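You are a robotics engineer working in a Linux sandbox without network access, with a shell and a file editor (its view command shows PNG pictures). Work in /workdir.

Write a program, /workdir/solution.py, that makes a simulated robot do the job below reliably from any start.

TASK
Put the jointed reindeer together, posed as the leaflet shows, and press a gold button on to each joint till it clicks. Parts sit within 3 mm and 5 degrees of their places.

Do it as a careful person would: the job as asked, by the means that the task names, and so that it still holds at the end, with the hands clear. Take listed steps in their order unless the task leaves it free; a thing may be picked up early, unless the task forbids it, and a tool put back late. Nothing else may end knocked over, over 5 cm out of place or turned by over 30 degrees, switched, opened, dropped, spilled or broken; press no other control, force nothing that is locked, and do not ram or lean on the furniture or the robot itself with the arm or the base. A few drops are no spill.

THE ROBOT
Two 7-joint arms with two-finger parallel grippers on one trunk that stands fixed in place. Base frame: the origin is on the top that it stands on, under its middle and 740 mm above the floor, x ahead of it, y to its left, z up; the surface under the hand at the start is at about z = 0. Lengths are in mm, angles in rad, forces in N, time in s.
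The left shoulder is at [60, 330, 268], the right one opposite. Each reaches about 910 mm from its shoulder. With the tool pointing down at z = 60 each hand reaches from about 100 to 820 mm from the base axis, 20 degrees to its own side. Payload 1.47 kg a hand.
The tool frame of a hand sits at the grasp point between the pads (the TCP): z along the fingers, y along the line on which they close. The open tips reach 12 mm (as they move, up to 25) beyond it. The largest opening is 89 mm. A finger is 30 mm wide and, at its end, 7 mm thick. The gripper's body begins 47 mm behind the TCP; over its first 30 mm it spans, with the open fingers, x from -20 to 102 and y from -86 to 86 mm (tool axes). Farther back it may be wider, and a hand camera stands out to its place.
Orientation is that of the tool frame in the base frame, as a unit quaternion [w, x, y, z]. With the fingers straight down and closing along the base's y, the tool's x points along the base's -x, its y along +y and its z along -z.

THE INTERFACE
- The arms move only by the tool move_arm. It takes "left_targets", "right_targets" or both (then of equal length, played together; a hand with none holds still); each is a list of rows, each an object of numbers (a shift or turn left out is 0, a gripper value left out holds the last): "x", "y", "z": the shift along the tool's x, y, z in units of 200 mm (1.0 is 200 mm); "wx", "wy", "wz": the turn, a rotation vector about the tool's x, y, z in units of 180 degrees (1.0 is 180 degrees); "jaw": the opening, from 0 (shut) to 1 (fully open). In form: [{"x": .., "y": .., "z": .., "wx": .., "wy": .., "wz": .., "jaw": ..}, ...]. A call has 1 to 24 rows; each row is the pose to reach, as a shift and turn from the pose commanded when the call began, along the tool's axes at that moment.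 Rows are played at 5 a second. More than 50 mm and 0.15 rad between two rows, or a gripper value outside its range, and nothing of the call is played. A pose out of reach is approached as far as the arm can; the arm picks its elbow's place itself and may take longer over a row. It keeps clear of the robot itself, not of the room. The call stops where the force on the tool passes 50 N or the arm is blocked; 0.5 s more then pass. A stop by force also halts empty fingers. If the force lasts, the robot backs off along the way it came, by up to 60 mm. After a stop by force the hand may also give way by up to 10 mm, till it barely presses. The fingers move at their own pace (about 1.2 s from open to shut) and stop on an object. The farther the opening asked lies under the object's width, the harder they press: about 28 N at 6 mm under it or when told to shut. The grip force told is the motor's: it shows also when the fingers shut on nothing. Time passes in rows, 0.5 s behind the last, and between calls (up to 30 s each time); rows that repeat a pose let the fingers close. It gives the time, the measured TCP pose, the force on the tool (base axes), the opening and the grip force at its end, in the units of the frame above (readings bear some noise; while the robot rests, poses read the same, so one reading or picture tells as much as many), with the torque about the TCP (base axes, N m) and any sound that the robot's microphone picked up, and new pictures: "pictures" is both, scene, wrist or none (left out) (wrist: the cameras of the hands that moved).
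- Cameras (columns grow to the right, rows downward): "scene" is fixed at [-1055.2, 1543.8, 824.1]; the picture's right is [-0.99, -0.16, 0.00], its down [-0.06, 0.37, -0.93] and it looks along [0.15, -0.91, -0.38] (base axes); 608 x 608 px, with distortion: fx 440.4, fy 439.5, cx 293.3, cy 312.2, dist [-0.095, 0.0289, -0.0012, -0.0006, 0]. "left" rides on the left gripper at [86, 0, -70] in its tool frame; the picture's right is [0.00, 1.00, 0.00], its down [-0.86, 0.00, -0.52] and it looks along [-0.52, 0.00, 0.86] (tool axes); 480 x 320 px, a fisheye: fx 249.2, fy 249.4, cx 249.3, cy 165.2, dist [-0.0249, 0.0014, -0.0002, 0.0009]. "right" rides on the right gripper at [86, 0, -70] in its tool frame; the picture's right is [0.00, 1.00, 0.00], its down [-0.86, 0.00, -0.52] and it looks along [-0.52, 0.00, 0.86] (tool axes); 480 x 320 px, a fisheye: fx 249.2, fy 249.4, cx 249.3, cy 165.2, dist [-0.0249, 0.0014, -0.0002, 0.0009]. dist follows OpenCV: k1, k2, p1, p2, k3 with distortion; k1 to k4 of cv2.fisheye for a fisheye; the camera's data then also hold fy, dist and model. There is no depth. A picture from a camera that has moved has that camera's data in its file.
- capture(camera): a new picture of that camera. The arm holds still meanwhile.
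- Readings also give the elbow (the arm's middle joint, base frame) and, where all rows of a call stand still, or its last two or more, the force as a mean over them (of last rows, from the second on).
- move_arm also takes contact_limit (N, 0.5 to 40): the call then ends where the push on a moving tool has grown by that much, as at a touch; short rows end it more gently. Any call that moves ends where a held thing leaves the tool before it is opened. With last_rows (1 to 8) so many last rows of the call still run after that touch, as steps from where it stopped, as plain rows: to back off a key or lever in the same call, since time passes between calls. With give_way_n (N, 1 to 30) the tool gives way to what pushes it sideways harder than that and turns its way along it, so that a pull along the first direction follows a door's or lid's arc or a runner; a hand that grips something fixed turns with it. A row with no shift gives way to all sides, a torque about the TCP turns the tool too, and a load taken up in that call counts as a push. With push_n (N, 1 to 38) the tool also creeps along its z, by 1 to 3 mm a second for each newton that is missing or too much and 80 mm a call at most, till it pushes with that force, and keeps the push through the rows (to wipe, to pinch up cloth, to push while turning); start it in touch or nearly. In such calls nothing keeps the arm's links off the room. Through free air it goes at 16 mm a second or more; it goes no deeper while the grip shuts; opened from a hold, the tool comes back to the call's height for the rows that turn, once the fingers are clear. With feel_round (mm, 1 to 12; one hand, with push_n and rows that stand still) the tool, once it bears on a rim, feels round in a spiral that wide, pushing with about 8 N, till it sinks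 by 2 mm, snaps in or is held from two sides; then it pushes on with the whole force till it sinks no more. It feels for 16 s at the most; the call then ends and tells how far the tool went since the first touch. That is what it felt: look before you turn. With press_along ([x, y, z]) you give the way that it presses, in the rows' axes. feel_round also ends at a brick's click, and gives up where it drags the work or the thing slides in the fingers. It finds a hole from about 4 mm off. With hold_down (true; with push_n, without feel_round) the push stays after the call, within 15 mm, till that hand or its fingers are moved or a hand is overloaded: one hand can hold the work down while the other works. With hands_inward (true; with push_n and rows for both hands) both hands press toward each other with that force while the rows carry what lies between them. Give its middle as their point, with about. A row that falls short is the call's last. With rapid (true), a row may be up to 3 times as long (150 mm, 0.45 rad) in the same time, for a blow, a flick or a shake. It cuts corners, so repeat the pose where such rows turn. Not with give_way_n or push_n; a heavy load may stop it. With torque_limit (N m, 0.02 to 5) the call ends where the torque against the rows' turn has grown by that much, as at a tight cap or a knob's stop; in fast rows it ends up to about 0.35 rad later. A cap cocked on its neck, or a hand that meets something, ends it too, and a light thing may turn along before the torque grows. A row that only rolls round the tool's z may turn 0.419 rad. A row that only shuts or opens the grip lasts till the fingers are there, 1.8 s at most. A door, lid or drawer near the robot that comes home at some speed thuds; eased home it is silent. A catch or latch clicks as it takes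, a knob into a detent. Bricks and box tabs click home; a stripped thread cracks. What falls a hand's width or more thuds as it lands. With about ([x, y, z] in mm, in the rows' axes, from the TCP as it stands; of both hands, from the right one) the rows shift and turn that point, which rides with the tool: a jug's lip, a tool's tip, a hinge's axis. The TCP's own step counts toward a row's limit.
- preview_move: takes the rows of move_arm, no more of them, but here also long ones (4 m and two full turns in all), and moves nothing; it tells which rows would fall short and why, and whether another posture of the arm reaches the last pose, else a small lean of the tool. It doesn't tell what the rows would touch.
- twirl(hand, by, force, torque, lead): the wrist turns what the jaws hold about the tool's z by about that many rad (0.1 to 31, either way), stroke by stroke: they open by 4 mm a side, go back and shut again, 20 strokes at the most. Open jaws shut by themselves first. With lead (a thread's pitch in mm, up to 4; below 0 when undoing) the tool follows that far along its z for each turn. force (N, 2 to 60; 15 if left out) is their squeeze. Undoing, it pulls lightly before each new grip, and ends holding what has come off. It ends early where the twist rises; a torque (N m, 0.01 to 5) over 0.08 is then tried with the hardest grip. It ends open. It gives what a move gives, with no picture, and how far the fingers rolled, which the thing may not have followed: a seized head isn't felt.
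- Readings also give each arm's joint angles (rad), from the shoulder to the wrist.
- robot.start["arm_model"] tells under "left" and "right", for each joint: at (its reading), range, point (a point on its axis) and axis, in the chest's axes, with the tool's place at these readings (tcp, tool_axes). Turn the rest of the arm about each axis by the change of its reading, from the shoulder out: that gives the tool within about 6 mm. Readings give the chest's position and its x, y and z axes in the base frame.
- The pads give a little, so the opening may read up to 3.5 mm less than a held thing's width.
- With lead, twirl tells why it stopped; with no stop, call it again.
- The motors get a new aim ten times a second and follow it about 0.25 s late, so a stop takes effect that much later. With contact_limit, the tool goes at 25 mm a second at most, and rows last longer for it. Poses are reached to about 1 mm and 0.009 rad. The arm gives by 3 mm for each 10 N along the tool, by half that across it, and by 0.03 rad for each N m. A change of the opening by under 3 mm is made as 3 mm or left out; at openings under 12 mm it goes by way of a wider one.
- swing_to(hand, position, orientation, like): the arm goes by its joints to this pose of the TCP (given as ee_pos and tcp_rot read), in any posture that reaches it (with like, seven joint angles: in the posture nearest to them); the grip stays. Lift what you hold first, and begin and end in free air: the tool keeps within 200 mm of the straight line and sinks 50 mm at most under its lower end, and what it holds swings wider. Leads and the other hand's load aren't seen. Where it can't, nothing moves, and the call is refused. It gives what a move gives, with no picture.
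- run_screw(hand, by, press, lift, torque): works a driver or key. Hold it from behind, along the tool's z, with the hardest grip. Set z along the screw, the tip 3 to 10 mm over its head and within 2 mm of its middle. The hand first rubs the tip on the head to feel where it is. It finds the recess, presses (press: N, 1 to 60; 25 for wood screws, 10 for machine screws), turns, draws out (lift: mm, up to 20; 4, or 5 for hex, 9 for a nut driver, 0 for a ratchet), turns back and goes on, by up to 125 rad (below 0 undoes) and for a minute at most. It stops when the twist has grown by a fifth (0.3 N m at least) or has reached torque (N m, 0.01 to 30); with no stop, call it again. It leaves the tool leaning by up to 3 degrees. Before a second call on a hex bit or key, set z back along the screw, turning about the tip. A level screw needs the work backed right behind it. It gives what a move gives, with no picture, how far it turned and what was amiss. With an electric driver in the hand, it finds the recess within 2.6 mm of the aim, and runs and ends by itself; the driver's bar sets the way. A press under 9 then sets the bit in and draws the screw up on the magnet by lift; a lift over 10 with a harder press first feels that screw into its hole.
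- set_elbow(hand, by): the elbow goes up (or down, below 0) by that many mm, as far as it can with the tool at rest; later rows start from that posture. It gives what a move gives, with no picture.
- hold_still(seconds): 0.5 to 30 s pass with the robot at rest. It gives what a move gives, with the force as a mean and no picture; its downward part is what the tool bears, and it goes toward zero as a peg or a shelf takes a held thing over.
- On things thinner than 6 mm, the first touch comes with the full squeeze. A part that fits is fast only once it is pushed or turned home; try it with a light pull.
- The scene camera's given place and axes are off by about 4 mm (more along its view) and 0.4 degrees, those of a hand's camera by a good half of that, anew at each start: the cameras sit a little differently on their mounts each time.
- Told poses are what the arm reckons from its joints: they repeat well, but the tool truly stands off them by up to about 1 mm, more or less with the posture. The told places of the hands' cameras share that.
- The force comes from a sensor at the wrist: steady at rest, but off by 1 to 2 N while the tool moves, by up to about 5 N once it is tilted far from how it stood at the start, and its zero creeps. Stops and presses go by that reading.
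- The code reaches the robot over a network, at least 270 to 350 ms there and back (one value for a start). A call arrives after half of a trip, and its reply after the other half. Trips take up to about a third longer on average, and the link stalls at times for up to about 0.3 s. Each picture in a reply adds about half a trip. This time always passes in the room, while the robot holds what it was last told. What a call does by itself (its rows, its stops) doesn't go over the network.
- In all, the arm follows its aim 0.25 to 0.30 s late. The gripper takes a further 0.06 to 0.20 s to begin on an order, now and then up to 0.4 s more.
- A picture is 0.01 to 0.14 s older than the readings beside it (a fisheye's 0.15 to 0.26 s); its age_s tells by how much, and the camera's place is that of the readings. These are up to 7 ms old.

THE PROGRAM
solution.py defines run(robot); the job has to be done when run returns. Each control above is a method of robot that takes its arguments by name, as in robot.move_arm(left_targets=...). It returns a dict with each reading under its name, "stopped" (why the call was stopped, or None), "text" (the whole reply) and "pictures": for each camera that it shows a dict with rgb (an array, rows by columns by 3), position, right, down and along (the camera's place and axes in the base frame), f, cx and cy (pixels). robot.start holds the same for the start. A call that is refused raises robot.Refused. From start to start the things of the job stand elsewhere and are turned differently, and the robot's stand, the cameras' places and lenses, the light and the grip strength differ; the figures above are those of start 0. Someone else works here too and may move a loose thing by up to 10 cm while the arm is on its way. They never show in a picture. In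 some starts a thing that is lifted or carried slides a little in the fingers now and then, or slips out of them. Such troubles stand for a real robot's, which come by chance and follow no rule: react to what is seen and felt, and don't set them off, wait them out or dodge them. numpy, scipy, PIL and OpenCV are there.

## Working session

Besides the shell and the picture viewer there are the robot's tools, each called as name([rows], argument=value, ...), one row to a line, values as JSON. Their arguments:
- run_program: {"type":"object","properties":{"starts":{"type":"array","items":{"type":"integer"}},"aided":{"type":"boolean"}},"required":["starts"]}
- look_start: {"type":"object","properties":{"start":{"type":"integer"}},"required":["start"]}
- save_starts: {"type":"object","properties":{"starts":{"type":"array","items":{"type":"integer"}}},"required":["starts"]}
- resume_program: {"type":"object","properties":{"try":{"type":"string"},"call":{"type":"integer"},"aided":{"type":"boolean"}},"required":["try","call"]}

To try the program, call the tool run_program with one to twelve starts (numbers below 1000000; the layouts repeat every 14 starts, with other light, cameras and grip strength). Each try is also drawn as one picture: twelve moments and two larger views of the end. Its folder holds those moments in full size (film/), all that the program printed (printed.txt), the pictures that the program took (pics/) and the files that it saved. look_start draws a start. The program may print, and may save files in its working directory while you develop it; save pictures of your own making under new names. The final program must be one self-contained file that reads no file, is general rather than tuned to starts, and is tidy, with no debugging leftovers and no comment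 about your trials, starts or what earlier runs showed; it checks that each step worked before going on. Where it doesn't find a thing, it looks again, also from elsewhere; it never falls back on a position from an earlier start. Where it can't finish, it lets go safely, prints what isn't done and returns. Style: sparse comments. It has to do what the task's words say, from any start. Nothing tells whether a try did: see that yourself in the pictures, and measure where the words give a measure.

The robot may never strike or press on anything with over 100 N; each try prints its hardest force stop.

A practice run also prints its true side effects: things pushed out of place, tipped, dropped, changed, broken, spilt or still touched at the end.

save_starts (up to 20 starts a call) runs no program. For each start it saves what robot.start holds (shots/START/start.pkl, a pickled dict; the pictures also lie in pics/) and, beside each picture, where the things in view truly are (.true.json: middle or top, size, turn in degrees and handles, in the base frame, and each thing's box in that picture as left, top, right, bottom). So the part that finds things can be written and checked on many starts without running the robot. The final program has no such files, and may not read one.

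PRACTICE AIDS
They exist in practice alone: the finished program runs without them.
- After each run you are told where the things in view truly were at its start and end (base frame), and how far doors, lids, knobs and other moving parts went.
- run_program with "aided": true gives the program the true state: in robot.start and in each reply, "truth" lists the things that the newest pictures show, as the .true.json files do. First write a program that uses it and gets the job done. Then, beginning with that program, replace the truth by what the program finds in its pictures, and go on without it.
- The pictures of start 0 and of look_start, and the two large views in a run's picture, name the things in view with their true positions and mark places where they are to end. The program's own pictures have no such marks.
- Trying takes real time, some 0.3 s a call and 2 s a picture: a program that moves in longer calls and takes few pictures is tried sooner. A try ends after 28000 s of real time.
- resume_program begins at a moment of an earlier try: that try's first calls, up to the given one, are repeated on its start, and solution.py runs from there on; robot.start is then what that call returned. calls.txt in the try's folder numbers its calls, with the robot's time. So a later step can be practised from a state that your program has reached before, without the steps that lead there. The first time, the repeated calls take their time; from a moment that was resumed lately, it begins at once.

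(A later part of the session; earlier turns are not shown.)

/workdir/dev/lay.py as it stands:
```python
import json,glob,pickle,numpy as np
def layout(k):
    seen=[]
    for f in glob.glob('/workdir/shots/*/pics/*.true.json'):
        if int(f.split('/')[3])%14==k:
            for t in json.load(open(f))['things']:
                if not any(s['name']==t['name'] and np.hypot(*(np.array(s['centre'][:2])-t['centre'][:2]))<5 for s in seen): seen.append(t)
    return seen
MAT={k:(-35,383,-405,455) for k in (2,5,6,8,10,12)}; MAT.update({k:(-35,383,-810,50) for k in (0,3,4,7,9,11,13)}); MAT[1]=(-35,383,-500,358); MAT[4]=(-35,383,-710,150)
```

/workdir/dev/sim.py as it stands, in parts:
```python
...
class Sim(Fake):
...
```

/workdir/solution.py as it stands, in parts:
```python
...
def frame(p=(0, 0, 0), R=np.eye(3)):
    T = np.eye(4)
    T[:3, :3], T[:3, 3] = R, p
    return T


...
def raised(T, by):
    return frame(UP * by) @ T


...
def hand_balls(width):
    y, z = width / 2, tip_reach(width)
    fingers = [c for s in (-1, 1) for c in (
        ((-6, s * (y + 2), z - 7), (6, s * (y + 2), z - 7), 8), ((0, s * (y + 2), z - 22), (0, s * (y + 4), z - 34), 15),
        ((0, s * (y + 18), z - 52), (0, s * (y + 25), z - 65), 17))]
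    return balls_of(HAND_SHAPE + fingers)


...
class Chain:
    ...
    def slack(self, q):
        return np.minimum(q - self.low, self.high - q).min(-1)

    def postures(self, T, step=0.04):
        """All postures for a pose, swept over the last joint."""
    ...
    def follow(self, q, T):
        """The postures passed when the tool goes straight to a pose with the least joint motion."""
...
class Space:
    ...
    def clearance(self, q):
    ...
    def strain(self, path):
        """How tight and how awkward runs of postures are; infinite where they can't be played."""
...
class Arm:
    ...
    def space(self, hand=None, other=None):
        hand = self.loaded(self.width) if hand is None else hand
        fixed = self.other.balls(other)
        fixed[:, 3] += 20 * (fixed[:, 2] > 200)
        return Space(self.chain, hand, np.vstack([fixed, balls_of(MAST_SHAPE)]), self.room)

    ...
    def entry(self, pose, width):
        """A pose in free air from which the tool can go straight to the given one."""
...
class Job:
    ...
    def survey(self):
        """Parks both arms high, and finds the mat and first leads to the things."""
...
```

```bash
cd /workdir/dev; head -c 29000 job.py
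```

```text
from arm import *
import collections
import functools
import itertools


def seat(joint):
    _, x, y, angle = JOINTS[joint]
    return flat(x, y, THICK, np.radians(angle))


def grip(model, heading, lean=0., bite=7.):
    """The tool's pose in a thing's frame. A leaning tool holds it near the pads' low corner."""
    x, y, along, width = GRIPS[model.name]
    R = pointing(np.radians(along) + heading, lean)
    if not lean:
        return frame((x, y, tip_reach(width) - model.height + (2.5 if model.name == 'button' else 0.6)), R)
    level = R[:, 0] * [1, 1, 0] / np.cos(lean)
    corner = np.array([x, y, 0.8 - model.height]) - np.sign(lean) * level * bite
    return frame(corner - R @ [-15 * np.sign(lean), 0, tip_reach(width)], R)


def fingertips(tool, width, opening):
    return carry(tool, [(x, s * y, tip_reach(width)) for x in (-15, -7, 0, 7, 15) for s in (-1, 1)
                        for y in (width / 2 + 3, opening / 2 + 7)])


class Job:
    def __init__(self, robot):
        self.arms = left, right = [Arm(robot, side) for side in SIDES]
        left.other, right.other = right, left
        self.models = {model.name: model for model in [*map(Plate, DRAWINGS), Button()]}
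        self.leads = {name: [] for name in self.models}
        self.trunk, self.limbs = self.models['body'], [carry(seat(k), self.models[joint[0]].area) for k, joint in enumerate(JOINTS)]
        self.figure = np.vstack([self.trunk.area] + self.limbs)
        self.table = self.body = None
        self.fitted, self.buttoned = set(), set()
        self.rng = np.random.default_rng(0)

    # Looking

    def survey(self):
        """Parks both arms high, and finds the mat and first leads to the things."""
        def lookout(arm, y, heading):
            side = np.sign(arm.chain.shoulder[1])
            arm.enter(arm.plans([(8 * abs(off), [frame((295, side * y, 320), pointing(side * heading + off, 0.15))])
                                 for off in (0, -0.4, 0.4, -0.9, 0.9)], OPEN), OPEN)
            return arm.look()

        for arm in self.arms:
            arm.move(raised(arm.aim, max(310 - arm.aim[2, 3], 0)))
        views = [lookout(arm, 320, -0.6) for arm in self.arms]
        for arm in self.arms:
            arm.home, arm.parked = arm.q, True
        for y, heading in ((90, 0.5), (300, -1.5), (150, -0.8)):
            views += [lookout(arm, y, heading) for arm in self.arms]
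            found = [f for view in views for f in detect(self.models['body'], view, (-100, -900), (500, 900), 3)]
            score, self.body = max(found, key=lambda f: f[0], default=(0, None))
            if score > 0.6:
                break
        else:
            raise Trouble('the body is nowhere to be seen')
        self.table = Table(views, self.body, np.array([arm.chain.shoulder[:2] for arm in self.arms] + [(0, 0)]))
        for arm in self.arms:
            arm.room, arm.floor = self.table.room, TRAVEL_FLOOR
        for name, model in self.models.items():
            for _, pose in sorted((f for view in views for f in self.loose(model, view, 0.5)), key=lambda f: f[0]):
                self.lead(name, carry(pose, model.middle))
            LOG('## leads', name, [p[:2].round() for p in self.leads[name][::-1]])

    def lead(self, name, place):
        self.leads[name] = [other for other in self.leads[name] if norm(other[:2] - place[:2]) > 20] + [place]

    def choose(self, options, width=None):
        """The arm that is best placed for any of its options, and its plans."""
        best, chosen = np.inf, None
        for arm in sorted(self.arms, key=lambda arm: arm.parked):
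            change = 2. * (arm.parked and not arm.other.parked)
            plans = arm.plans(options(arm), width, limit=best - change)
            if plans and plans[0][0] + change < best:
                best, chosen = plans[0][0] + change, (arm, plans)
        if not chosen:
            raise Trouble('out of reach')
        return chosen

    def outlooks(self, place, distance, leans=(0.54, 0.25, 0.)):
        """Options from which a hand camera has a free view of the place."""
        columns = np.vstack([balls_of(MAST_SHAPE)] + [arm.chain.foot for arm in self.arms])
        away = place[:2] - self.table.columns[self.table.off_columns(place).argmin()]
        options = []
        for heading, lean, shift in itertools.product(HEADINGS, leans, (0, 70)):
            R = pointing(heading, lean)
            eye = place + np.r_[away, 0] / norm(away) * shift - R @ SIGHT * distance
            if gaps(np.linspace(place, eye, 12)[1:], np.zeros(11), columns[:, :3], columns[:, 3]).min() > 15:
                options.append((5 * (leans[0] - lean) + shift / 18 + self.rng.random(), [frame(eye - R @ LENS, R)]))
        return options

    def look_at(self, place, distance=200.):
        options = self.outlooks(np.r_[place[:2], 8.], distance)
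        arm, plans = self.choose(lambda arm: [(cost + 6 * (not arm.calibrated), poses) for cost, poses in options], 70.)
        arm.enter(plans, 70.)
        view = arm.look()
        self.table.note(view)
        return view

    def loose(self, model, view, least):
        """(score, pose) of the things of a kind in a picture that are not part of the figure."""
        taken = [carry(self.body @ seat(k), model.middle) for k in (self.buttoned if model.name == 'button' else self.fitted)]
        out = []
        for score, pose in detect(model, view, self.table.low - 40, self.table.high + 40, 14 if model.name == 'button' else 8):
            place = carry(pose, model.middle)
            if model.name == 'button':
                score -= 0.15 * (norm(view.tints(place + 19 * circle(16))[0]) > 0.3).mean()
            if score > least and all(norm(place[:2] - other[:2]) > 12 for other in taken):
                out.append((score, pose))
            LOG('   seen', model.name, round(score, 2), PR(pose))
        return sorted(out, key=lambda f: -f[0])

    def find(self, name):
        """A loose thing's pose, and the close picture that shows it. Where the leads give out, the whole mat is searched."""
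        model, leads = self.models[name], self.leads
        spots = lattice(self.table.low + 50, self.table.high, 0., 152.).reshape(-1, 3)
        spots = sorted(spots, key=lambda spot: -norm(spot - (leads[name] or [self.body[:3, 3]])[-1]))
        for _ in range(40):
            if not leads[name] and not spots:
                break
            place = (leads[name] or spots).pop()
            try:
                view = self.look_at(place, 230. if name == 'body' else 190.)
            except Trouble:
                continue
            for score, pose in self.loose(model, view, 0.55):
                middle = carry(pose, model.middle)
                if norm(middle[:2] - place[:2]) < 40:
                    leads[name] = [other for other in leads[name] if norm(other[:2] - middle[:2]) > 20]
                    LOG('## found', name, round(score, 2), PR(pose))
                    return pose, view
                self.lead(name, middle)
        raise Trouble('no loose %s is to be seen' % name)

    def track_body(self, view):
        tries = [locate(self.models['body'], [view], self.body, LEVEL, spans) for spans in ((4, 3, 2), (12, 8, 5, 3, 2))]
        pose, share, _ = max(tries, key=lambda found: found[1])
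        LOG('## body', PR(pose), round(share, 2))
        if share < 0.5:
            raise Trouble('the body is not where it was')
        self.body = pose

    def track_held(self, arm, view):
        """Measures how the thing sits in the fingers, and hides it in the picture."""
        model, guess = arm.thing, view.tool @ arm.held
        if model.name == 'button':
            pose, share, _ = locate(model, [view], guess, (2, 2, 0.01, 1e-4, 1e-4, 1e-4), (6, 3, 2))
        else:
            pose, share, _ = locate(model, [view], guess, LEVEL, (12, 8, 5, 3, 2))
            pose, share, _ = locate(model, [view], pose, *((HELD, (3, 2)) if share > 0.85 else (FREE, (10, 8, 6, 4, 3, 2))))
        LOG('## held', PR(inv(guess) @ pose), round(share, 2))
        if share < 0.5:
            raise Trouble('the %s does not sit in the fingers as it did' % model.name)
        arm.held = inv(view.tool) @ pose
        view.hide(carry(pose, np.vstack([model.points, model.points - UP * (model.height + 1)])))

    def measure(self, joint, view):
        """By how much a part is turned from its pose in the leaflet; None unless it sits on its peg."""
        home = self.body @ seat(joint)
        model = self.models[JOINTS[joint][0]]
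        sag = 1.2 / norm(model.middle)
        droop = nudge([0, 0, 0, *np.cross(UP, model.middle) * sag / norm(model.middle)])
        best = (0.55, None)
        for angle in (0, 0.12, -0.12, 0.25, -0.25, 0.4, -0.4):
            pose, share, _ = locate(model, [view], home @ flat(0, 0, 0, angle) @ droop, (0.5, 0.5, 0.2, sag, sag, 0.1), (10, 7, 5, 3, 2))
            off = inv(home) @ pose
            if share > best[0] and norm(off[:3, 3]) < 2:
                best = share, yaw_of(off)
            LOG('## measure', joint, PR(off), round(share, 2))
            if best[0] > 0.75:
                break
        return best[1]

    def calibrate(self, arm):
        """Finds how the camera sits on its mount, from pictures of the body taken from several sides."""
        model, views = self.models['body'], []
        options = self.outlooks(self.body[:3, 3], 150., (0.,))
        for _ in range(3):
            spread = [(cost + sum(14 * max(poses[0][:3, 0] @ v.tool[:3, 0] + 0.4, 0) ** 2 for v in views), poses) for cost, poses in options]
            arm.enter(arm.plans(spread, 70.), 70.)
            views.append(arm.look())
        sights = [(v, model, lambda x, v=v: inv(v.pose @ nudge(x[:6])) @ self.body @ nudge(x[6:])) for v in views]
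        x, share, _ = adjust(sights, (1.5, 1.5, 1.5, 0.005, 0.005, 0.005, 3, 3, 0.01, 1e-3, 1e-3, 0.05), (16, 12, 9, 6, 4, 2.5, 2))
        LOG('## cal', arm.side, x[:3], x[3:6] * 1000, share, [round(yaw_of(v.tool), 1) for v in views])
        if share < 0.9 - 0.04 * len(self.fitted) or norm(x[:3]) > 7:
            raise Trouble('the pictures of the body do not agree')
        arm.fix, arm.calibrated, self.body = arm.fix @ nudge(x[:6]), True, self.body @ flat(*x[6:8], 0, x[11])

    # Handling

    def grips(self, model, pose):
        """(penalty, tool's pose in the thing's frame, whether it is upright) of the ways to take a thing."""
        width = GRIPS[model.name][3]
        if model.name == 'button':
            styles = [(0, 0., 0), (20, -0.25, 8), (20, 0.3, 8), (22, -0.42, 7), (25, -0.42, 11), (24, 0.6, 5), (28, 0.9, 4)]
            headings = np.r_[HEADINGS, HEADINGS + HEADINGS[1] / 2]
        else:
            styles, headings = [(0, 0., 0)] + [(20 + 20 * lean, s * lean, 2) for lean in (0.15, 0.3) for s in (-1, 1)], (0, np.pi)
        found = [(cost, grip(model, heading, lean, bite), not lean) for cost, lean, bite in styles for heading in headings]
        tips = np.array([fingertips(pose @ hold, width, width + SPARE) for _, hold, _ in found])
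        crowd = np.maximum(5 - self.table.leeway(tips, carry(pose, model.area)), 0) * (pose[2, 3] < model.height + 8)
        on_foot = ((self.table.off_columns(tips).min(-1) < 66) & (tips[..., 2] < 11)).any(1)
        return [(cost + 4 * c.max() + 4 * c.mean() + self.rng.random(), hold, upright)
                for (cost, hold, upright), c, barred in zip(found, crowd, on_foot) if not barred]

    def placings(self, model, joint, held):
        """Options that bring a thing, held as given, on to its joint."""
        home = self.body @ seat(joint)
        if model.name != 'button':
            goals = [(0, home @ inv(held))]
        else:
            inward = self.body[:3, 3] - home[:3, 3]
            goals = [flat(*home[:3, 3] + UP * model.height, heading) @ inv(held) for heading in HEADINGS]
            goals = [(2.5 - 2.5 * goal[:3, 0] @ inward / norm(inward), goal) for goal in goals]
        return [(cost, [raised(goal, 14), goal]) for cost, goal in goals]

    def fetch(self, name, joint):
        """Takes up a thing for a joint. One that can only be taken awkwardly is first set down in the open."""
        model, opening = self.models[name], GRIPS[name][3] + SPARE

        @functools.cache
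        def later(arm, heading):
            plans = arm.plans(self.placings(model, joint, inv(grip(model, heading))), opening - 6, False) if arm.calibrated else []
            return min(plans[0][0], DETOUR) if plans else DETOUR

        def onward(arm, hold, upright):
            turned = name != 'button' and hold[:3, 0] @ grip(model, 0)[:3, 0] < 0
            return later(arm, np.pi * turned) if upright else DETOUR

        for _ in range(3):
            pose, view = self.find(name)
            self.lead(name, carry(pose, model.middle))
            grips = self.grips(model, pose)
            arm, plans = self.choose(lambda arm: [(cost + onward(arm, hold, upright), [raised(pose @ hold, 22), pose @ hold])
                                                  for cost, hold, upright in grips], opening)
            _, hold, upright = grips[arm.enter(plans, opening)]
            self.pick(arm, model, pose, view, hold)
            if onward(arm, hold, upright) < DETOUR:
                self.track_held(arm, arm.look())
                return arm
            self.set_down(arm)
        raise Trouble('the %s cannot be brought to its place' % name)

    def pick(self, arm, model, pose, earlier, hold):
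        view = arm.look()
        now, share, _ = locate(model, [view], pose, LEVEL, (12, 8, 5, 3, 2))
        LOG('## pick', model.name, PR(inv(pose) @ now), round(share, 2), PR(hold))
        if view.calibrated and earlier.calibrated and (share < 0.7 or norm(carry(now - pose, model.middle)) > 2.5):
            now, share, _ = locate(model, [earlier, view], pose, FREE, (14, 10, 8, 5, 3, 2))
            LOG('## pick free', PR(now), round(share, 2))
        if share < 0.65 or likeness(model, view, now) < 0.35 or carry(now, model.middle)[2] < model.height - 1.5:
            raise Trouble('the %s is not where it was' % model.name)
        self.clasp(arm, now @ hold, GRIPS[model.name][3])
        arm.thing, arm.held = model, inv(arm.pose) @ now
        arm.held[1, 3] -= carry(arm.held, (*GRIPS[model.name][:2], 0))[1]
        self.leads[model.name].pop()
        self.table.taken &= (self.table.distances(carry(now, model.area)) > 8) | (now[2, 3] > model.height + 2)
        arm.move(raised(arm.aim, 22), step=10)
        arm.retreat()

    def clasp(self, arm, goal, width):
        arm.move(raised(goal, 12))
        if arm.lower(goal, 3.) > 2:
            raise Trouble('the fingers met something')
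        arm.move(raised(arm.aim, goal[2, 3] - arm.pose[2, 3]))
        arm.move(width=0., hold=1)
        if abs(arm.width - width) > 4:
            arm.move(width=max(arm.width, width) + 8)
            raise Trouble('the fingers missed')

    def set_down(self, arm):
        """Lays what the arm holds on a free spot from which it is easy to take."""
        model, table = arm.thing, self.table
        size = max(norm(model.points - model.middle).max(), 24.)
        spots = table.grid[::8, ::8].reshape(-1, 3)
        figure = carry(self.body, self.figure)
        free = np.min([table.leeway(spots, figure), table.distances(figure)[table.cells(spots)], table.inset(spots) - 15], 0) - size
        reach = table.off_columns(spots)
        worker = reach[:, [other.calibrated for other in self.arms] + [False]].min(1)
        cost = (norm(spots - arm.pose[:3, 3]) / 60 + np.maximum(15 - free, 0) + np.maximum(worker - 420, 0) / 10
                + np.maximum([185, 185, 140] - reach, 0).max(1) / 4)
        below = np.r_[model.middle[:2], -model.height]
        options = []
        for _ in range(3):
            spot = spots[cost.argmin()]
            goals = [flat(*spot[:2], 0.3, heading) @ frame(-below) @ inv(arm.held) for heading in HEADINGS]
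            options += [(cost.min(), [raised(goal, 22), goal]) for goal in goals]
            cost[norm(spots - spot) < 60] = np.inf
        goal = options[arm.enter(arm.plans(options, arm.width + 8))][1][1]
        arm.lower(goal, 3.)
        self.release(arm)

    def release(self, arm):
        self.lead(arm.thing.name, carry(arm.pose @ arm.held, arm.thing.middle))
        arm.thing = None
        arm.move(width=arm.width + 7)
        arm.move(raised(arm.aim, 22), step=8, hold=1)
        arm.trail = arm.trail[:1]

    # The steps

    def make_room(self):
        """Slides the body, by one of its pegs, to where its limbs and the hands have room."""
        table, model = self.table, self.models['body']
        holds = [seat(k) @ grip(self.models[joint[0]], 0) for k, joint in enumerate(JOINTS)]
        outline = np.vstack([self.figure[::17]] + [fingertips(hold, 22, 30) for hold in holds])
        work = np.array([T[:3, 3] for T in holds + [seat(k) for k in range(6)]])
        moves = np.mgrid[-160:161:8, -120:121:8, -4:5].reshape(3, -1).T * [1, 1, 0.12]

        def moved(points, share=1.):
            turned = points @ back(turn(2, moves[:, 2] * share) @ self.body[:3, :3])
            return turned + (self.body[:3, 3] + moves * [share, share, 0])[:, None]

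        own, shape, reach = carry(self.body, model.area), moved(outline), table.off_columns(moved(work)).min(1)
        free = np.min([table.leeway(shape, own), table.inset(shape) + 10, table.off_columns(shape).min(-1) - 63], (0, 2))
        swept = np.hstack([moved(model.points[model.rim][::9], share) for share in (0.25, 0.5, 0.75)])
        cramp = np.maximum(14 - free, 0) ** 2 / 8 + (np.maximum([165, 165, 152] - reach, 0) ** 2).sum(1) / 90
        cost = (cramp + np.maximum(5 - table.leeway(swept, own).min(1), 0) * 4 + norm(moves[:, :2]) / 30
                + 4 * np.abs(moves[:, 2]) + 2.5 * moves.any(1))
        dx, dy, angle = moves[cost.argmin()]
        LOG('## room', dx, dy, angle, cost.min(), free[cost.argmin()], reach[cost.argmin()], 'stay', cost[~moves.any(1)])
        if not (dx or dy or angle):
            return False
        target = flat(dx, dy, 0) @ self.body @ flat(0, 0, 0, angle)
        holds = [frame((x, y, tip_reach(PEG) + 2), pointing(heading)) for _, x, y, _ in JOINTS for heading in HEADINGS]
        options = [(norm(hold[:2, 3]) / 20, [raised(self.body @ hold, 22), self.body @ hold, target @ hold]) for hold in holds]
        arm, plans = self.choose(lambda arm: options * arm.calibrated, PEG + SPARE)
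        hold = holds[arm.enter(plans, PEG + SPARE)]
        self.track_body(arm.look())
        self.clasp(arm, self.body @ hold, PEG)
        arm.trail = []
        arm.move(raised(target @ hold, 0.5), step=6)
        self.body, table.taken = target, table.taken & (table.distances(own) > 8)
        arm.move(width=PEG + 10)
        arm.move(raised(arm.aim, 22), step=10)
        arm.trail = [arm.entry(arm.aim, arm.width)]
        return True

    def fit(self, joint):
        """Sets a part on its peg."""
        name = JOINTS[joint][0]
        arm = self.fetch(name, joint)
        arm.enter(arm.plans(self.placings(arm.thing, joint, arm.held), arm.width + 8))
        self.thread(arm, lambda: self.body @ seat(joint), 9.)
        self.release(arm)
        view = arm.look()
        self.track_body(view)
        if self.measure(joint, view) is None:
            raise Trouble('the %s is not on its peg' % name)
        self.leads[name].pop()
        self.note_fitted(self.fitted | {joint})

    def note_fitted(self, joints):
        self.fitted = joints
        self.models['body'] = self.trunk.less(np.vstack([self.limbs[k] for k in joints])) if joints else self.trunk

    def thread(self, arm, home, depth):
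        """Lowers the held thing's hole over a peg that stands out by depth, feeling for it if need be."""
        for dx, dy in PROBES:
            view = arm.look()
            self.track_held(arm, view)
            self.track_body(view)
            goal = home() @ inv(arm.held) @ flat(dx, dy, 0)
            above = raised(goal, depth + 2.5)
            arm.move(above, hold=1)
            miss = flat(*(above - arm.pose)[:2, 3] * 0.7, 0)
            arm.move(miss @ raised(above, -1))
            left = arm.lower(miss @ raised(goal, 0.3), 1.5)
            LOG('## thread', dx, dy, left, (arm.pose - goal)[:2, 3])
            if left < 3.2:
                return goal
            arm.move(raised(arm.aim, 4), hold=1)
        raise Trouble('the %s does not go on to its peg' % arm.thing.name)

    def button(self, joint):
        """Presses a button on to a joint till it clicks."""
        arm = self.fetch('button', joint)
        options = self.placings(arm.thing, joint, arm.held)
        goal = options[arm.enter(arm.plans(options, arm.width + 8))][1][1]
        place = inv(self.body) @ goal @ arm.held
        goal = self.thread(arm, lambda: self.body @ place, 5.)
        for push in (3.5, 2, 2, 2, 2, 2):
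            heard = arm.move(raised(arm.aim, -push), step=1.2)['text'].partition('heard:')[2]
            if 'snap' in heard or 'click' in heard:
                self.buttoned.add(joint)
            LOG('## push', (arm.pose - goal)[:3, 3], arm.force, heard[:20])
            if joint in self.buttoned or arm.force[2] > 30:
                break
        arm.move(raised(arm.aim, (arm.pose - arm.aim)[2, 3] + 0.5))
        self.release(arm)
        if joint not in self.buttoned:
            raise Trouble('the button did not click')
        self.leads['button'].pop()

    def straighten(self, joint, angle):
        """Turns a part about its peg."""
        model = self.models[JOINTS[joint][0]]
        width = GRIPS[model.name][3]
        holds = [raised(grip(model, heading), -1. if 'leg' in model.name else 0.) for heading in (0, np.pi)]

        def poses(hold):
            home = self.body @ seat(joint)
            return [raised(home @ flat(0, 0, 0, angle) @ hold, 22), home @ flat(0, 0, 0, angle) @ hold, home @ hold]

        arm, plans = self.choose(lambda arm: [(0, poses(hold)) for hold in holds] * arm.calibrated, width + 9)
        hold = holds[arm.enter(plans, width + 9)]
        self.track_body(arm.look())
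        _, start, end = poses(hold)
        self.clasp(arm, start, width)
        arm.move(end, step=2)
        arm.move(width=width + 7)
        arm.move(raised(arm.aim, 22), step=8)

    def review(self):
        """Looks at the figure, and puts right whatever has shifted."""
        for _ in range(10):
            self.lead('body', self.body[:3, 3])
            self.body, view = self.find('body')
            self.track_body(view)
            angles = {joint: self.measure(joint, view) for joint in self.fitted}
            self.note_fitted({joint for joint, angle in angles.items() if angle is not None} | self.buttoned)
            crooked = [(joint, angle) for joint, angle in angles.items()
                       if angle and abs(angle) > np.radians(3.8 if joint in self.buttoned else 2.2)]
            reach = self.table.off_columns(self.body[:3, 3])[:2]
            for arm, distance in zip(self.arms, reach):
                if not arm.calibrated and distance <= max(reach.min(), 520):
                    self.calibrate(arm)
            if crooked:
                self.straighten(*crooked[0])
            elif self.fitted or not self.make_room():
                return
        raise Trouble('the figure does not stay as it is posed')

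    def recover(self):
        """Empties the hands and takes them back into free air."""
        for arm in self.arms:
            if arm.parked:
                continue
            if arm.thing:
                arm.move(hold=2, contact_limit=20.)
                if arm.width < 6:
                    self.lead(arm.thing.name, arm.pose[:3, 3])
                    arm.thing = None
            if arm.pose[2, 3] < 55:
                arm.move(raised(arm.aim, 20), step=8)
            arm.trail = [arm.entry(arm.aim, arm.width)]
            if arm.thing:
                self.set_down(arm)

    def work(self):
        if self.table is None:
            self.survey()
        self.review()
        for joint in range(6):
            if joint not in self.fitted:
                self.fit(joint)
        for joint in BUTTON_ORDER:
            if joint not in self.buttoned:
                self.review()
                if len(self.fitted) < 6:
                    raise Trouble('a part has come off')
                self.button(joint)
        self.review()

    def undone(self):
        return ([JOINTS[k][0] for k in range(6) if k not in self.fitted]
                + ['button on the ' + JOINTS[k][0] for k in range(6) if k not in self.buttoned])


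def run(robot):
    LOG(WATCH(robot))
    job, done, failures = Job(robot), False, collections.Counter()
    while not done and failures[len(job.undone())] < 8:
        try:
            if failures:
                job.recover()
            job.work()
            done = True
        except (Trouble, robot.Refused) as trouble:
            print('Trying again:', trouble)
            LOG('## TROUBLE', trouble)
            failures[len(job.undone())] += 1
    for step in [job.recover] * (not done) + [arm.park for arm in job.arms]:
        try:
            step()
        except (Trouble, robot.Refused) as trouble:
            print('While clearing the hands:', trouble)
    print('The reindeer is finished.' if done else 'Not done: ' + ', '.join(job.undone() or ['the pose']))
```

```bash
cd /workdir/dev; cat sim.py fake.py two.sh build.py dbg.py mont.py; cat /tmp/t1.py; ls /workdir /workdir/shots /workdir/runs
```

```text
import os; os.environ['OMP_NUM_THREADS']='1'; os.environ['OPENBLAS_NUM_THREADS']='1'
from fake import *
from vis import *
from lay import layout
import cam,glob,time
cv2.setNumThreads(1)
PL={n:Plate(n) for n in DRAWINGS}
g=np.mgrid[-100:100:.25,-100:100:.25,0:1].transpose(1,2,3,0)[:,:,0]
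if os.path.exists('/tmp/tex.pkl'): TEX=pickle.load(open('/tmp/tex.pkl','rb'))
else:
    TEX={n:np.vstack([m.colour_at(g[i:i+50]) for i in range(0,800,50)]).astype(np.uint8) for n,m in PL.items()}; pickle.dump(TEX,open('/tmp/tex.pkl','wb'))
def centre(n):
    P=np.vstack([p for _,p in PL[n].solid]); return np.r_[(P.max(0)+P.min(0))/2,0]
def real(k):
    L=layout(k)
    for f in glob.glob('/workdir/runs/012*/views.pkl'):
        if int(f.split('start')[1].split('/')[0])%14==k:
            for d in pickle.load(open(f,'rb')):
                for t in d['truth']:
                    if 'button' in t['name'] and all(norm(np.array(t['centre'])-u['centre'])>5 for u in L): L.append(t)
    th=[];rests=[]
    for t in L:
        n=t['name'].replace('reindeer ','').replace('snap ',''); T=flat(*t['centre'][:2],0,np.radians(t['yaw']))
        if n in PL: th.append([n,raised(T,4 if n=='body' else 16)@frame(-centre(n))])
        elif n=='button': th.append([n,raised(T,8.3)])
        elif 'rest' in n: rests.append((T,np.array(t['size'][:2])/2))
    W=flat(350,-45,0,np.pi) if k==1 else flat(0,0 if k in (2,5,6,8,10,12) else -305 if k==4 else -405,0)
    return th,rests,W
COL=np.array([[60,330],[60,-330],[0,0.]])
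def rdist(r,p): return norm(np.maximum(np.abs(carry(inv(r[0]),np.r_[p[:2],0])[:2])-r[1],0))
def make(seed):
    rng=np.random.default_rng(seed); U=rng.uniform
    while True:
        if seed<14: th,rests,W=real(seed)
        else:
            W=[flat(0,0,0),flat(0,-405,0),flat(0,-405,0),flat(0,-305,0),flat(0,-200,0),flat(350,-45,0,np.pi),flat(350,300,0,np.pi)][seed%7]
            B=W@flat(U(140,220),U(-25,45),4,-np.pi/2+U(-.6,.6)); A=W@flat(U(150,280),U(250,315),0,U(-.6,.6)); H=W@flat(U(130,285),U(-260,-195),0,U(-.6,.6))
            th=[['body',B]]+[[n,A@flat(0,y,16,-np.pi/2)@frame(-centre(n))] for n,y in (('hind leg',86),('foreleg',29),('hind leg',-29),('foreleg',-86))]
            th+=[[n,H@flat(x,y,16,-np.pi/2)@frame(-centre(n))] for n,x,y in (('head',3,-40),('tail',-12,56))]
            rests=[(A,np.array([45,105])),(H,np.array([45,80]))]
        B=[t[1] for t in th if t[0]=='body'][0]; obs=rests+[(B,np.array([82,36]))]
        if seed>=14 and min(rdist(r,c) for r in obs for c in COL)<65: continue
        while sum(t[0]=='button' for t in th)<6:
            p=carry(W,(U(-22,175),U(-270,280),8.3))
            if abs(carry(inv(W),p)[1])>65 and min(rdist(r,p) for r in obs)>25 and norm(COL-p[:2]).min()>76 and all(norm(t[1][:3,3]-p)>33 for t in th): th.append(['button',frame(p)])
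        return th,rests,W
class Sim(Fake):
    def __init__(s,seed):
        super().__init__(seed if seed<14 else [10,0,3,4,4,1,1][seed%7]); s.th,s.rests,s.W=make(seed); s.held={a:None for a in SIDES}; s.snapped=[]; s.rng=np.random.default_rng(seed)
        p=dict(s.start['pictures']['left'],right=[1,0,0],down=[0,1,0],along=[0,0,1]); p['dist']=np.array(p['dist']); s.rays=cam.ray(p,np.dstack(np.indices((320,480))[::-1])).reshape(-1,3).astype(np.float32)
        s.fix={a:nudge(s.rng.normal(size=6)*np.repeat([1.2,.003],3)) for a in SIDES}; s.body=[t for t in s.th if t[0]=='body'][0]; s.log=open('sim.txt','w'); print([(a,f[:3,3].round(2),(spin_of(f)*1000).round(1)) for a,f in s.fix.items()],file=s.log)
    def render(s,pic,a):
        C=s.T(a)@s.mount[a]@s.fix[a]
        def hit(T,sel=slice(None)):
            L=(inv(T)@C).astype(np.float32); d=s.rays[sel]@L[:3,:3].T; return L[:2,3]+d[:,:2]*(L[2,3]/np.maximum(-d[:,2:],1e-3))
        p=hit(s.W); im=np.full((len(p),3),200.); im[p[:,0]<-47]=70; im[(p[:,0]>-35)&(p[:,0]<385)&(p[:,1]>-405)&(p[:,1]<455)]=(105,113,122)
        for T,h in s.rests: im[(np.abs(hit(raised(T,5)))<h).all(1)]=(195,158,112)
        for n,T in sorted(s.th,key=lambda t:t[1][2,3]):
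            c=carry(inv(C),T[:3,3]); sel=np.flatnonzero(s.rays@c/norm(c)>np.cos(np.arcsin(min((14 if n=='button' else 105)/norm(c),1))))
            if n=='button':
                for z in np.linspace(-8.3,0,9): im[sel[norm(hit(T@frame((0,0,z)),sel))<7]]=(200,150,70) if z==0 else (120,85,35)
            else:
                i=np.clip(((hit(T,sel)+100)*4).round(),0,799).astype(int); c=TEX[n][i[:,0],i[:,1]]; im[sel[c.any(1)]]=c[c.any(1)]
        return (cv2.GaussianBlur(im.reshape(320,480,3),(0,0),.8)+s.rng.normal(size=(320,480,1))*2).clip(0,255).astype(np.uint8)
    def reply(s,**kw):
        for a,h in s.held.items():
            if h: h[0][1]=s.T(a)@h[1]
        return super().reply(**kw)
    def move_arm(s,**kw):
        a=[a for a in SIDES if a+'_targets' in kw][0]; w0=s.w[a]; super().move_arm(**kw); s.calls-=1; text=''; T=s.T(a); h=s.held[a]
        if s.w[a]==0 and w0>0:
            for t in s.th:
                for x,y,z,w in ([(j[1],j[2],5,5) for j in JOINTS] if t[0]=='body' else [(*GRIPS[t[0]][:2],0,GRIPS[t[0]][3])]):
                    c=carry(inv(T)@t[1],(x,y,z))
                    if abs(c[0])<16 and abs(c[1])<(w0-w)/2 and 10<c[2]<tip_reach(w): s.held[a]=(t,flat(0,-c[1],0)@inv(T)@t[1]); s.w[a]=w
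        elif h:
            n,P=h[0]; on=min(norm(carry(s.body[1],(j[1],j[2],0))[:2]-P[:2,3]) for j in JOINTS)<1.4
            if s.w[a]>w0: print('release',n,'%.2f'%min(norm(carry(s.body[1],(j[1],j[2],0))[:2]-P[:2,3]) for j in JOINTS),file=s.log,flush=True); s.held[a]=None; h[0][1]=flat(*P[:2,3],(8.3+8*on) if n=='button' else 4+4*on,yaw_of(P))
            elif n=='button' and on and P[2,3]<15: text='heard: snap'; s.snapped.append(1)
        return s.reply(text=text)
if __name__=='__main__':
    for k in sys.argv[1:]:
        os.makedirs('/tmp/fake/'+k,exist_ok=True); os.chdir('/tmp/fake/'+k); r=Sim(int(k)); t=time.time(); print('--- seed',k)
        open('things.txt','w').write('\n'.join('%s %s %d'%(n,T[:2,3].round(),np.degrees(yaw_of(T))) for n,T in r.th))
        runpy.run_path('/workdir/solution.py')['run'](r); print('    calls',r.calls,'snaps',len(r.snapped),'cpu %d'%(time.time()-t),flush=True)
import sys,pickle,runpy,os
sys.path.insert(0,'/workdir/dev')
from kin import *
class Refused(Exception): pass
class Fake:
    Refused=Refused
    def __init__(s,k):
        s.start=pickle.load(open('/workdir/shots/%d/start.pkl'%k,'rb')); s.C={a:Chain(s.start,a) for a in SIDES}
        s.q={a:np.array(s.start[a+'_joint angles']) for a in SIDES}; s.w={a:88.8 for a in SIDES}; s.calls=0
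        s.aim={a:s.T(a) for a in SIDES}
        s.mount={a:inv(s.T(a))@frame(p['position'],Rotation.from_matrix(np.c_[p['right'],p['down'],p['along']]).as_matrix()) for a in SIDES for p in [s.start['pictures'][a]]}; s.start.update({k:v for k,v in Fake.reply(s).items() if k!='pictures'})
    def T(s,a): return frame(*s.C[a].pose(s.q[a]))
    def reply(s,text='',stopped=None):
        d=dict(text=text,stopped=stopped,pictures={}); s.calls+=1
        for a in SIDES:
            T=s.T(a); d[a+'_ee_pos']=T[:3,3].tolist(); d[a+'_tcp_rot']=np.roll(Rotation.from_matrix(T[:3,:3]).as_quat(),1).tolist(); d[a+'_joint angles']=s.q[a].tolist(); d[a+'_grip_width']=s.w[a]; d[a+'_ft_force']=[0,0,0]
        return d
    def move_arm(s,**kw):
        for a in SIDES:
            rows=kw.get(a+'_targets')
            if rows:
                assert len(rows)<=24; A=s.aim[a]
                for r in rows:
                    s.aim[a]=A@nudge(np.array([r[k] for k in ('x','y','z','wx','wy','wz')])*np.repeat([200,np.pi],3))
                    s.q[a]=s.C[a].follow(s.q[a],s.aim[a])[0,-1]
                    if 'jaw' in r: s.w[a]=r['jaw']*OPEN
        return s.reply()
    def swing_to(s,hand,position,orientation,like): s.q[hand]=np.array(like); s.aim[hand]=s.T(hand); return s.reply()
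    def render(s,pic,a): return pic['rgb']
    def capture(s,camera):
        d=s.reply(); p=dict(s.start['pictures'][camera]); T=s.T(camera)@s.mount[camera]
        p.update(position=T[:3,3],right=T[:3,0],down=T[:3,1],along=T[:3,2]); p['rgb']=s.render(p,camera); d['pictures'][camera]=p; return d
if __name__=='__main__':
    for k in sys.argv[1:]:
        os.makedirs('/tmp/fake/'+k,exist_ok=True); os.chdir('/tmp/fake/'+k); r=Fake(int(k))
        runpy.run_path('/workdir/solution.py')['run'](r); print(k,r.calls)
#!/bin/bash
# two.sh "seeds a" "seeds b"
cd /workdir/dev; python3 build.py kin shapes vis arm dbg0 job
python3 sim.py $1 > /tmp/a.txt 2>&1 &
python3 sim.py $2 > /tmp/b.txt 2>&1; wait; cat /tmp/a.txt /tmp/b.txt | uniq -c
import sys,re
mods=sys.argv[1:]
local={'kin','shapes','vis','arm0','arm','eyes','job','find'}
imports=[];body=[]
for m in mods:
    lines=[]
    for l in open('/workdir/dev/'+m+'.py').read().split('\n'):
        k=re.match(r'(from|import) (\w+)',l)
        if k:
            if k.group(2) not in local and l not in imports: imports.append(l)
        else: lines.append(l)
    body.append('\n'.join(lines).strip('\n'))
imports.sort(key=lambda l:(l.startswith('from'),l))
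open('/workdir/solution.py','w').write('\n'.join(imports)+'\n\n'+'\n\n\n'.join(body)+'\n')
from vis import *
from cam import load
from PIL import Image
np.set_printoptions(suppress=True,precision=2,linewidth=200)
def overlay(v,items,k=2,crop=None):
    im=cv2.resize(v.rgb*(0.6+0.4*v.clear[...,None]),None,fx=k,fy=k,interpolation=cv2.INTER_CUBIC).clip(0,255).astype(np.uint8)
    for m,T in items:
        s=np.linalg.inv(v.pose)@T; pts,uv,ac,w=v.match(m,s,2); pu=v.pixels(carry(s,pts)); e=((pu-uv)*ac).sum(1)
        for u,ee,ww in zip(pu,e,w): cv2.circle(im,tuple(int(round(x)) for x in (u+.5)*k-.5),1,(0,255,255) if abs(ee)<1 and ww>.2 else (255,0,255),-1)
    return im
def grid(ims,cols,out='/tmp/m.png'):
    ims=list(ims)+[ims[0]*0]*(-len(ims)%cols)
    Image.fromarray(np.vstack([np.hstack(ims[i:i+cols]) for i in range(0,len(ims),cols)])).save(out)
import pickle
def views(folder):
    out={}
    with open(folder+'/views.pkl','rb') as f:
        while True:
            try: d=pickle.load(f)
            except EOFError: return out
            v=View.__new__(View); v.__dict__.update(d); v.rgb=cv2.imdecode(d['rgb'],1).astype(np.float32); v.clear=cv2.imdecode(d['clear'],0); out[d['n']]=v
import sys
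from PIL import Image, ImageDraw
def mont(files,cols,out,scale=1,rot=False):
    ims=[Image.open(f).convert('RGB') for f in files]
    w,h=ims[0].size; w=int(w*scale);h=int(h*scale)
    M=Image.new('RGB',(w*cols,h*((len(ims)+cols-1)//cols)))
    for i,(im,f) in enumerate(zip(ims,files)):
        if rot: im=im.rotate(180)
        im=im.resize((w,h),Image.LANCZOS); ImageDraw.Draw(im).text((3,3),f.split('/')[-1],fill=(255,0,255))
        M.paste(im,((i%cols)*w,(i//cols)*h))
    M.save(out)
if __name__=='__main__':
    mont(sys.argv[4:],int(sys.argv[1]),'/tmp/m.png',float(sys.argv[2]),int(sys.argv[3]))
import sys; sys.path.insert(0,'/workdir/dev')
import os; os.chdir('/tmp')
from sim import *
S=runpy.run_path('/workdir/solution.py')
r=Sim(4); job=S['Job'](r); job.survey()
m=job.models['button']; arm=job.arms[1]; sp=arm.space(hand_balls(27),arm.other.home)
pose=frame((20,-73,8.3))
for lean,bite in [(0,0),(-.25,8),(.3,8),(-.42,7),(.6,5),(.9,4)]:
  best=[]
  for h in np.linspace(0,6.28,24,endpoint=False):
    T=pose@S['grip'](m,h,lean,bite); q=arm.chain.postures(T)
    if not len(q): continue
    c=sp.clearance(q); qq=q[c.argmax()]
    cc,rr,link=arm.chain.balls(qq,sp.hand)
    g=gaps(cc,rr,sp.fixed[:,:3],sp.fixed[:,3]); i,j=np.unravel_index(g[link>1].argmin(),g[link>1].shape)
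    pl=arm.plans([(0,[raised(T,22),T])],27,False)
    best.append((c.max().round(1),round(h,2),round(pl[0][0],1) if pl else None,g[link>1].min().round()-12,cc[link>1][i].round(),rr[link>1][i],link[link>1][i],sp.fixed[j].round()))
  print(lean)
  for b in sorted(best,key=lambda b:-b[0])[:3]: print('   ',*b)
/workdir:
dev
pics
runs
shots
solution.py
start0

/workdir/runs:
002_start6
003_start6
005_start1
006_start7
007_start7
008_start10
009_start10
010_start10
011_start0
011_start1
011_start4
011_start8
012_start0
012_start1
012_start12
012_start19
012_start29
012_start3
012_start4
012_start8
013_start10
013_start3
014_start3
015_start3

/workdir/shots:
0
1
10
1000
1001
1002
11
12
13
14
15
16
17
19
2
20
29
3
4
43
5
57
6
7
8
9
999998
```

View /workdir/runs/013_start10/film.png

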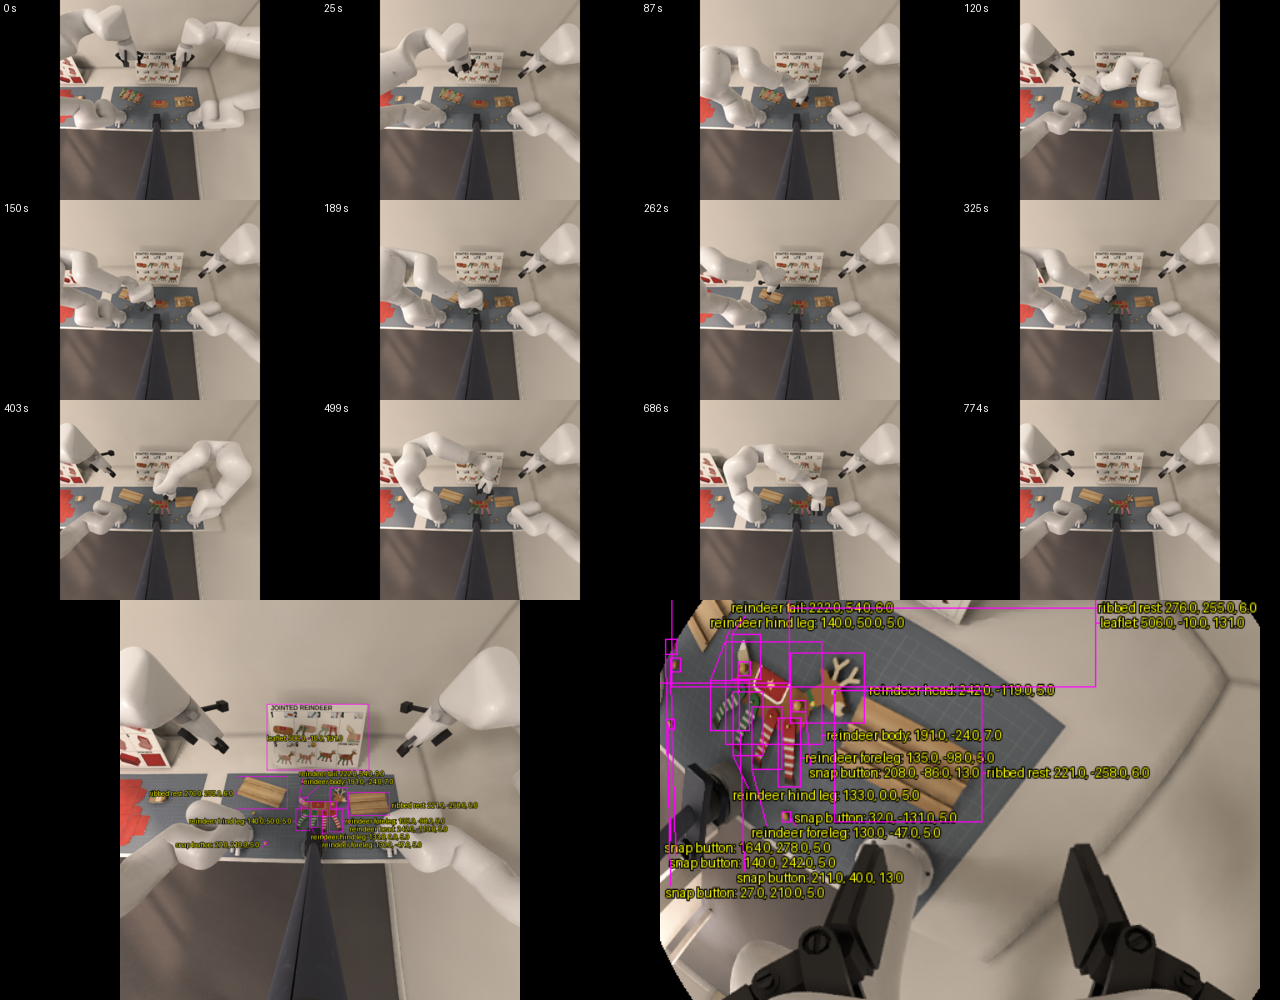

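```bash
cd /workdir/dev; python3 build.py kin shapes vis arm dbg0 job; time python3 /tmp/t1.py; cat /tmp/fake/4/things.txt; echo; cat /tmp/fake/6/things.txt
```

```text
0
    -11.0 4.45 None -13.0 [-10. -65.  55.] 17.0 7 [ 0.  0. 46. 50.]
    -11.0 4.71 None -10.0 [ 20. -73. 112.] 40.0 7 [15.  0. 92. 34.]
    -11.0 4.97 None -10.0 [ 20. -73. 112.] 40.0 7 [15.  0. 92. 34.]
-0.25
    5.2 4.97 None -2.0 [  2. -67.  13.] 8.0 7 [ 0.  0. 23. 50.]
    1.4 5.23 None -6.0 [ 28. -56.  13.] 8.0 7 [ 0.  0. 23. 50.]
    1.1 4.71 None -7.0 [  5. -62.  13.] 8.0 7 [ 0.  0. 23. 50.]
0.3
    -10.6 2.62 None -12.0 [ 44. -50.  55.] 17.0 7 [ 0.  0. 46. 50.]
    -15.3 0.78 None -20.0 [ -9. -57.  55.] 17.0 7 [ 0.  0. 46. 50.]
    -19.1 2.88 None -20.0 [ 37. -45.  55.] 17.0 7 [ 0.  0. 46. 50.]
-0.42
    7.3 4.97 None -2.0 [  3. -68.  16.] 8.0 7 [ 0.  0. 23. 50.]
    3.3 5.23 None -5.0 [ 29. -57.  16.] 8.0 7 [ 0.  0. 23. 50.]
    3.1 4.71 None -6.0 [  5. -64.  16.] 8.0 7 [ 0.  0. 23. 50.]
0.6
    2.2 1.57 None -5.0 [  5. -65.  19.] 8.0 7 [ 0.  0. 23. 50.]
    0.8 2.09 None -5.0 [ 29. -58.  19.] 8.0 7 [ 0.  0. 23. 50.]
    0.5 2.36 None -8.0 [ 25. -56.  19.] 8.0 7 [ 0.  0. 23. 50.]
0.9
    4.9 2.36 None -4.0 [ 29. -60.  22.] 8.0 7 [ 0.  0. 23. 50.]
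    4.7 1.31 None -4.0 [  6. -66.  22.] 8.0 7 [ 0.  0. 23. 50.]
    1.8 2.62 None -7.0 [ 25. -58.  22.] 8.0 7 [ 0.  0. 23. 50.]
body [ 213. -279.] -57
hind leg [273.  32.] -98
hind leg [257. -81.] -98
foreleg [265. -25.] -98
foreleg [ 249. -138.] -98
tail [ 258. -465.] -93
head [ 247. -534.] -93
button [  92. -500.] -82
button [ 148. -575.] -59
button [  48. -486.] -62
button [ 101. -216.] -65
button [ 110. -124.] -84
button [ 20. -73.] -104
body [207.  11.] -98
hind leg [231. 388.] -85
hind leg [241. 275.] -85
foreleg [236. 331.] -85
foreleg [245. 217.] -85
tail [ 236. -190.] -115
head [ 201. -250.] -115
button [ 71. 189.] -54
button [  95. -182.] -53
button [  90. -257.] -89
button [ 20. -75.] -105
button [ 25. 257.] -110
button [ 25. 215.] -80
real	0m26.448s
user	0m25.751s
sys	0m0.676s
```

```bash
cd /workdir/dev; cat > /tmp/t2.py <<'E'
import sys; sys.path.insert(0,'/workdir/dev')
import os; os.chdir('/tmp')
from sim import *
S=runpy.run_path('/workdir/solution.py')
r=Sim(4); job=S['Job'](r); job.survey()
m=job.models['button']
pose=frame((20,-73,8.3))
for arm in job.arms:
 sp=arm.space(hand_balls(27),arm.other.home)
 for lean,bite,h in [(-.42,7,4.98),(-.42,4,4.98),(.6,5,1.84),(.9,4,1.84),(.9,4,2.3),(.6,4,2.3)]:
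    T=pose@S['grip'](m,h,lean,bite); q=arm.chain.postures(T)
    if not len(q): print(arm.side,lean,'none'); continue
    st=sp.strain(q[:,None]); print(arm.side,lean,bite,len(q),st.min(),sp.clearance(q).max(),q[sp.clearance(q).argmax()],arm.chain.slack(q).max())
    qq=q[st.argmin()] if np.isfinite(st.min()) else q[sp.clearance(q).argmax()]
    for P in (raised(T,22),arm.entry(raised(T,22),27)):
        path=arm.chain.follow(qq,P)[0]; qq=path[-1]
        print('     ',P[:3,3].round(),sp.clearance(path).round(),arm.chain.slack(path).round(2).min())
E
python3 /tmp/t2.py; ls /workdir/shots/4/pics
```

```text
left -0.42 7 102 inf -28.963389589904878 [ 0.94  0.54  0.71  2.08 -0.24  1.06  0.49] 1.1180634480157874
      [ 21. -76.  52.] [-30. -30. -30.] 1.08
      [  38. -139.   63.] [-43. -55. -68. -79. -90. -90.] 1.14
left -0.42 4 102 inf -26.02186909806133 [ 0.93  0.53  0.71  2.09 -0.23  1.06  0.49] 1.1123190268947982
      [ 20. -73.  52.] [-27. -27. -27.] 1.07
      [  38. -139.   63.] [-40. -54. -66. -79. -90. -90.] 1.13
left 0.6 5 79 inf -59.217340110087505 [-0.55 -1.38  1.71  1.78  1.14  1.94  2.65] 0.8222874884224851
      [ 22. -79.  52.] [-65. -69. -69.] 0.4
      [  46. -168.   62.] [ -81.  -94. -105. -111. -117. -114. -103. -102.] 0.26
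left 0.9 4 48 inf -42.908691102240894 [ 0.72  1.57  1.43  1.42 -0.84  2.02 -2.19] 0.7086599999999956
      [ 24. -87.  50.] [-53. -62. -62.] 0.51
      [  43. -143.   60.] [-65. -73. -79. -83. -84. -84.] 0.52
left 0.9 4 46 11.537243552116728 5.682960461377007 [ 0.43  1.96  1.72  1.63 -1.05  1.99 -1.71] 0.8686599999999958
      [ 29. -84.  50.] [ 0. -4. -4.] 0.43
      [  57. -144.   60.] [-5. -5. -4. -1.  3.  3.] 0.45
left 0.6 4 89 inf -17.926085862494446 [ 1.92  0.55 -0.48  1.99  0.59  1.27 -2.91] 1.009258042992558
      [ 24. -77.  52.] [-21. -23. -24.] 0.16
      [  55. -161.   62.] [-31. -37. -42. -45. -46. -46. -46. -46.] 0.17
right -0.42 7 176 11.665023915896112 7.392035473130036 [ 1.35 -0.22  0.67  2.95  2.37  0.08  0.99] 0.2864737569527773
      [ 21. -76.  52.] [7. 8. 7.] 0.28
      [  40. -138.   63.] [ 20.  21.   9.  -4. -16. -16.] 0.08
right -0.42 4 185 inf 4.491217533150035 [ 1.29 -0.22  0.74  2.95  2.34  0.09  1.03] 0.29658209768137
      [ 20. -73.  52.] [ 2. -1. -2.] 0.12
      [  39. -138.   63.] [-12. -41.  -4.  -8. -19. -19.] -0.06
right 0.6 5 93 inf 0.40995755729883143 [ 1.36 -0.31  0.55  3.05  2.73  0.27 -2.61] 0.14026677484742356
      [ 22. -79.  52.] [ 1. -1. -1.] 0.09
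      [  46. -168.   62.] [-13. -25. -36. -44. -58. -71. -83. -83.] -0.22
right 0.9 4 63 inf -42.41778081106501 [ 2.19 -1.11 -2.38  3.1   3.02  0.31  1.07] 0.06057773453698401
      [ 24. -87.  50.] [-43. -42. -42.] -0.08
      [  50. -141.   60.] [-50. -56. -60. -61. -59. -58.] -0.05
right 0.9 4 211 13.79337946222534 5.647981225023685 [-0.59  0.99  1.29  2.87  2.54 -0.07  2.03] 0.32042719971363853
      [ 29. -84.  50.] [ 5. -3. -3.] 0.28
      [  60. -142.   60.] [ -7. -10. -13. -14. -14. -14.] 0.25
right 0.6 4 216 inf 0.20154032062879423 [ 1.63 -0.29  0.01  3.08  1.93  0.39 -2.53] 0.3074390838245482
      [ 24. -77.  52.] [ -5. -19. -20.] 0.02
      [  55. -161.   62.] [ -39.  -63.  -87.  -78.  -71.  -85. -105.  -63.] -0.94
000_left.json
000_left.png
000_left.true.json
000_right.json
000_right.png
000_right.true.json
000_scene.json
000_scene.png
000_scene.true.json
```

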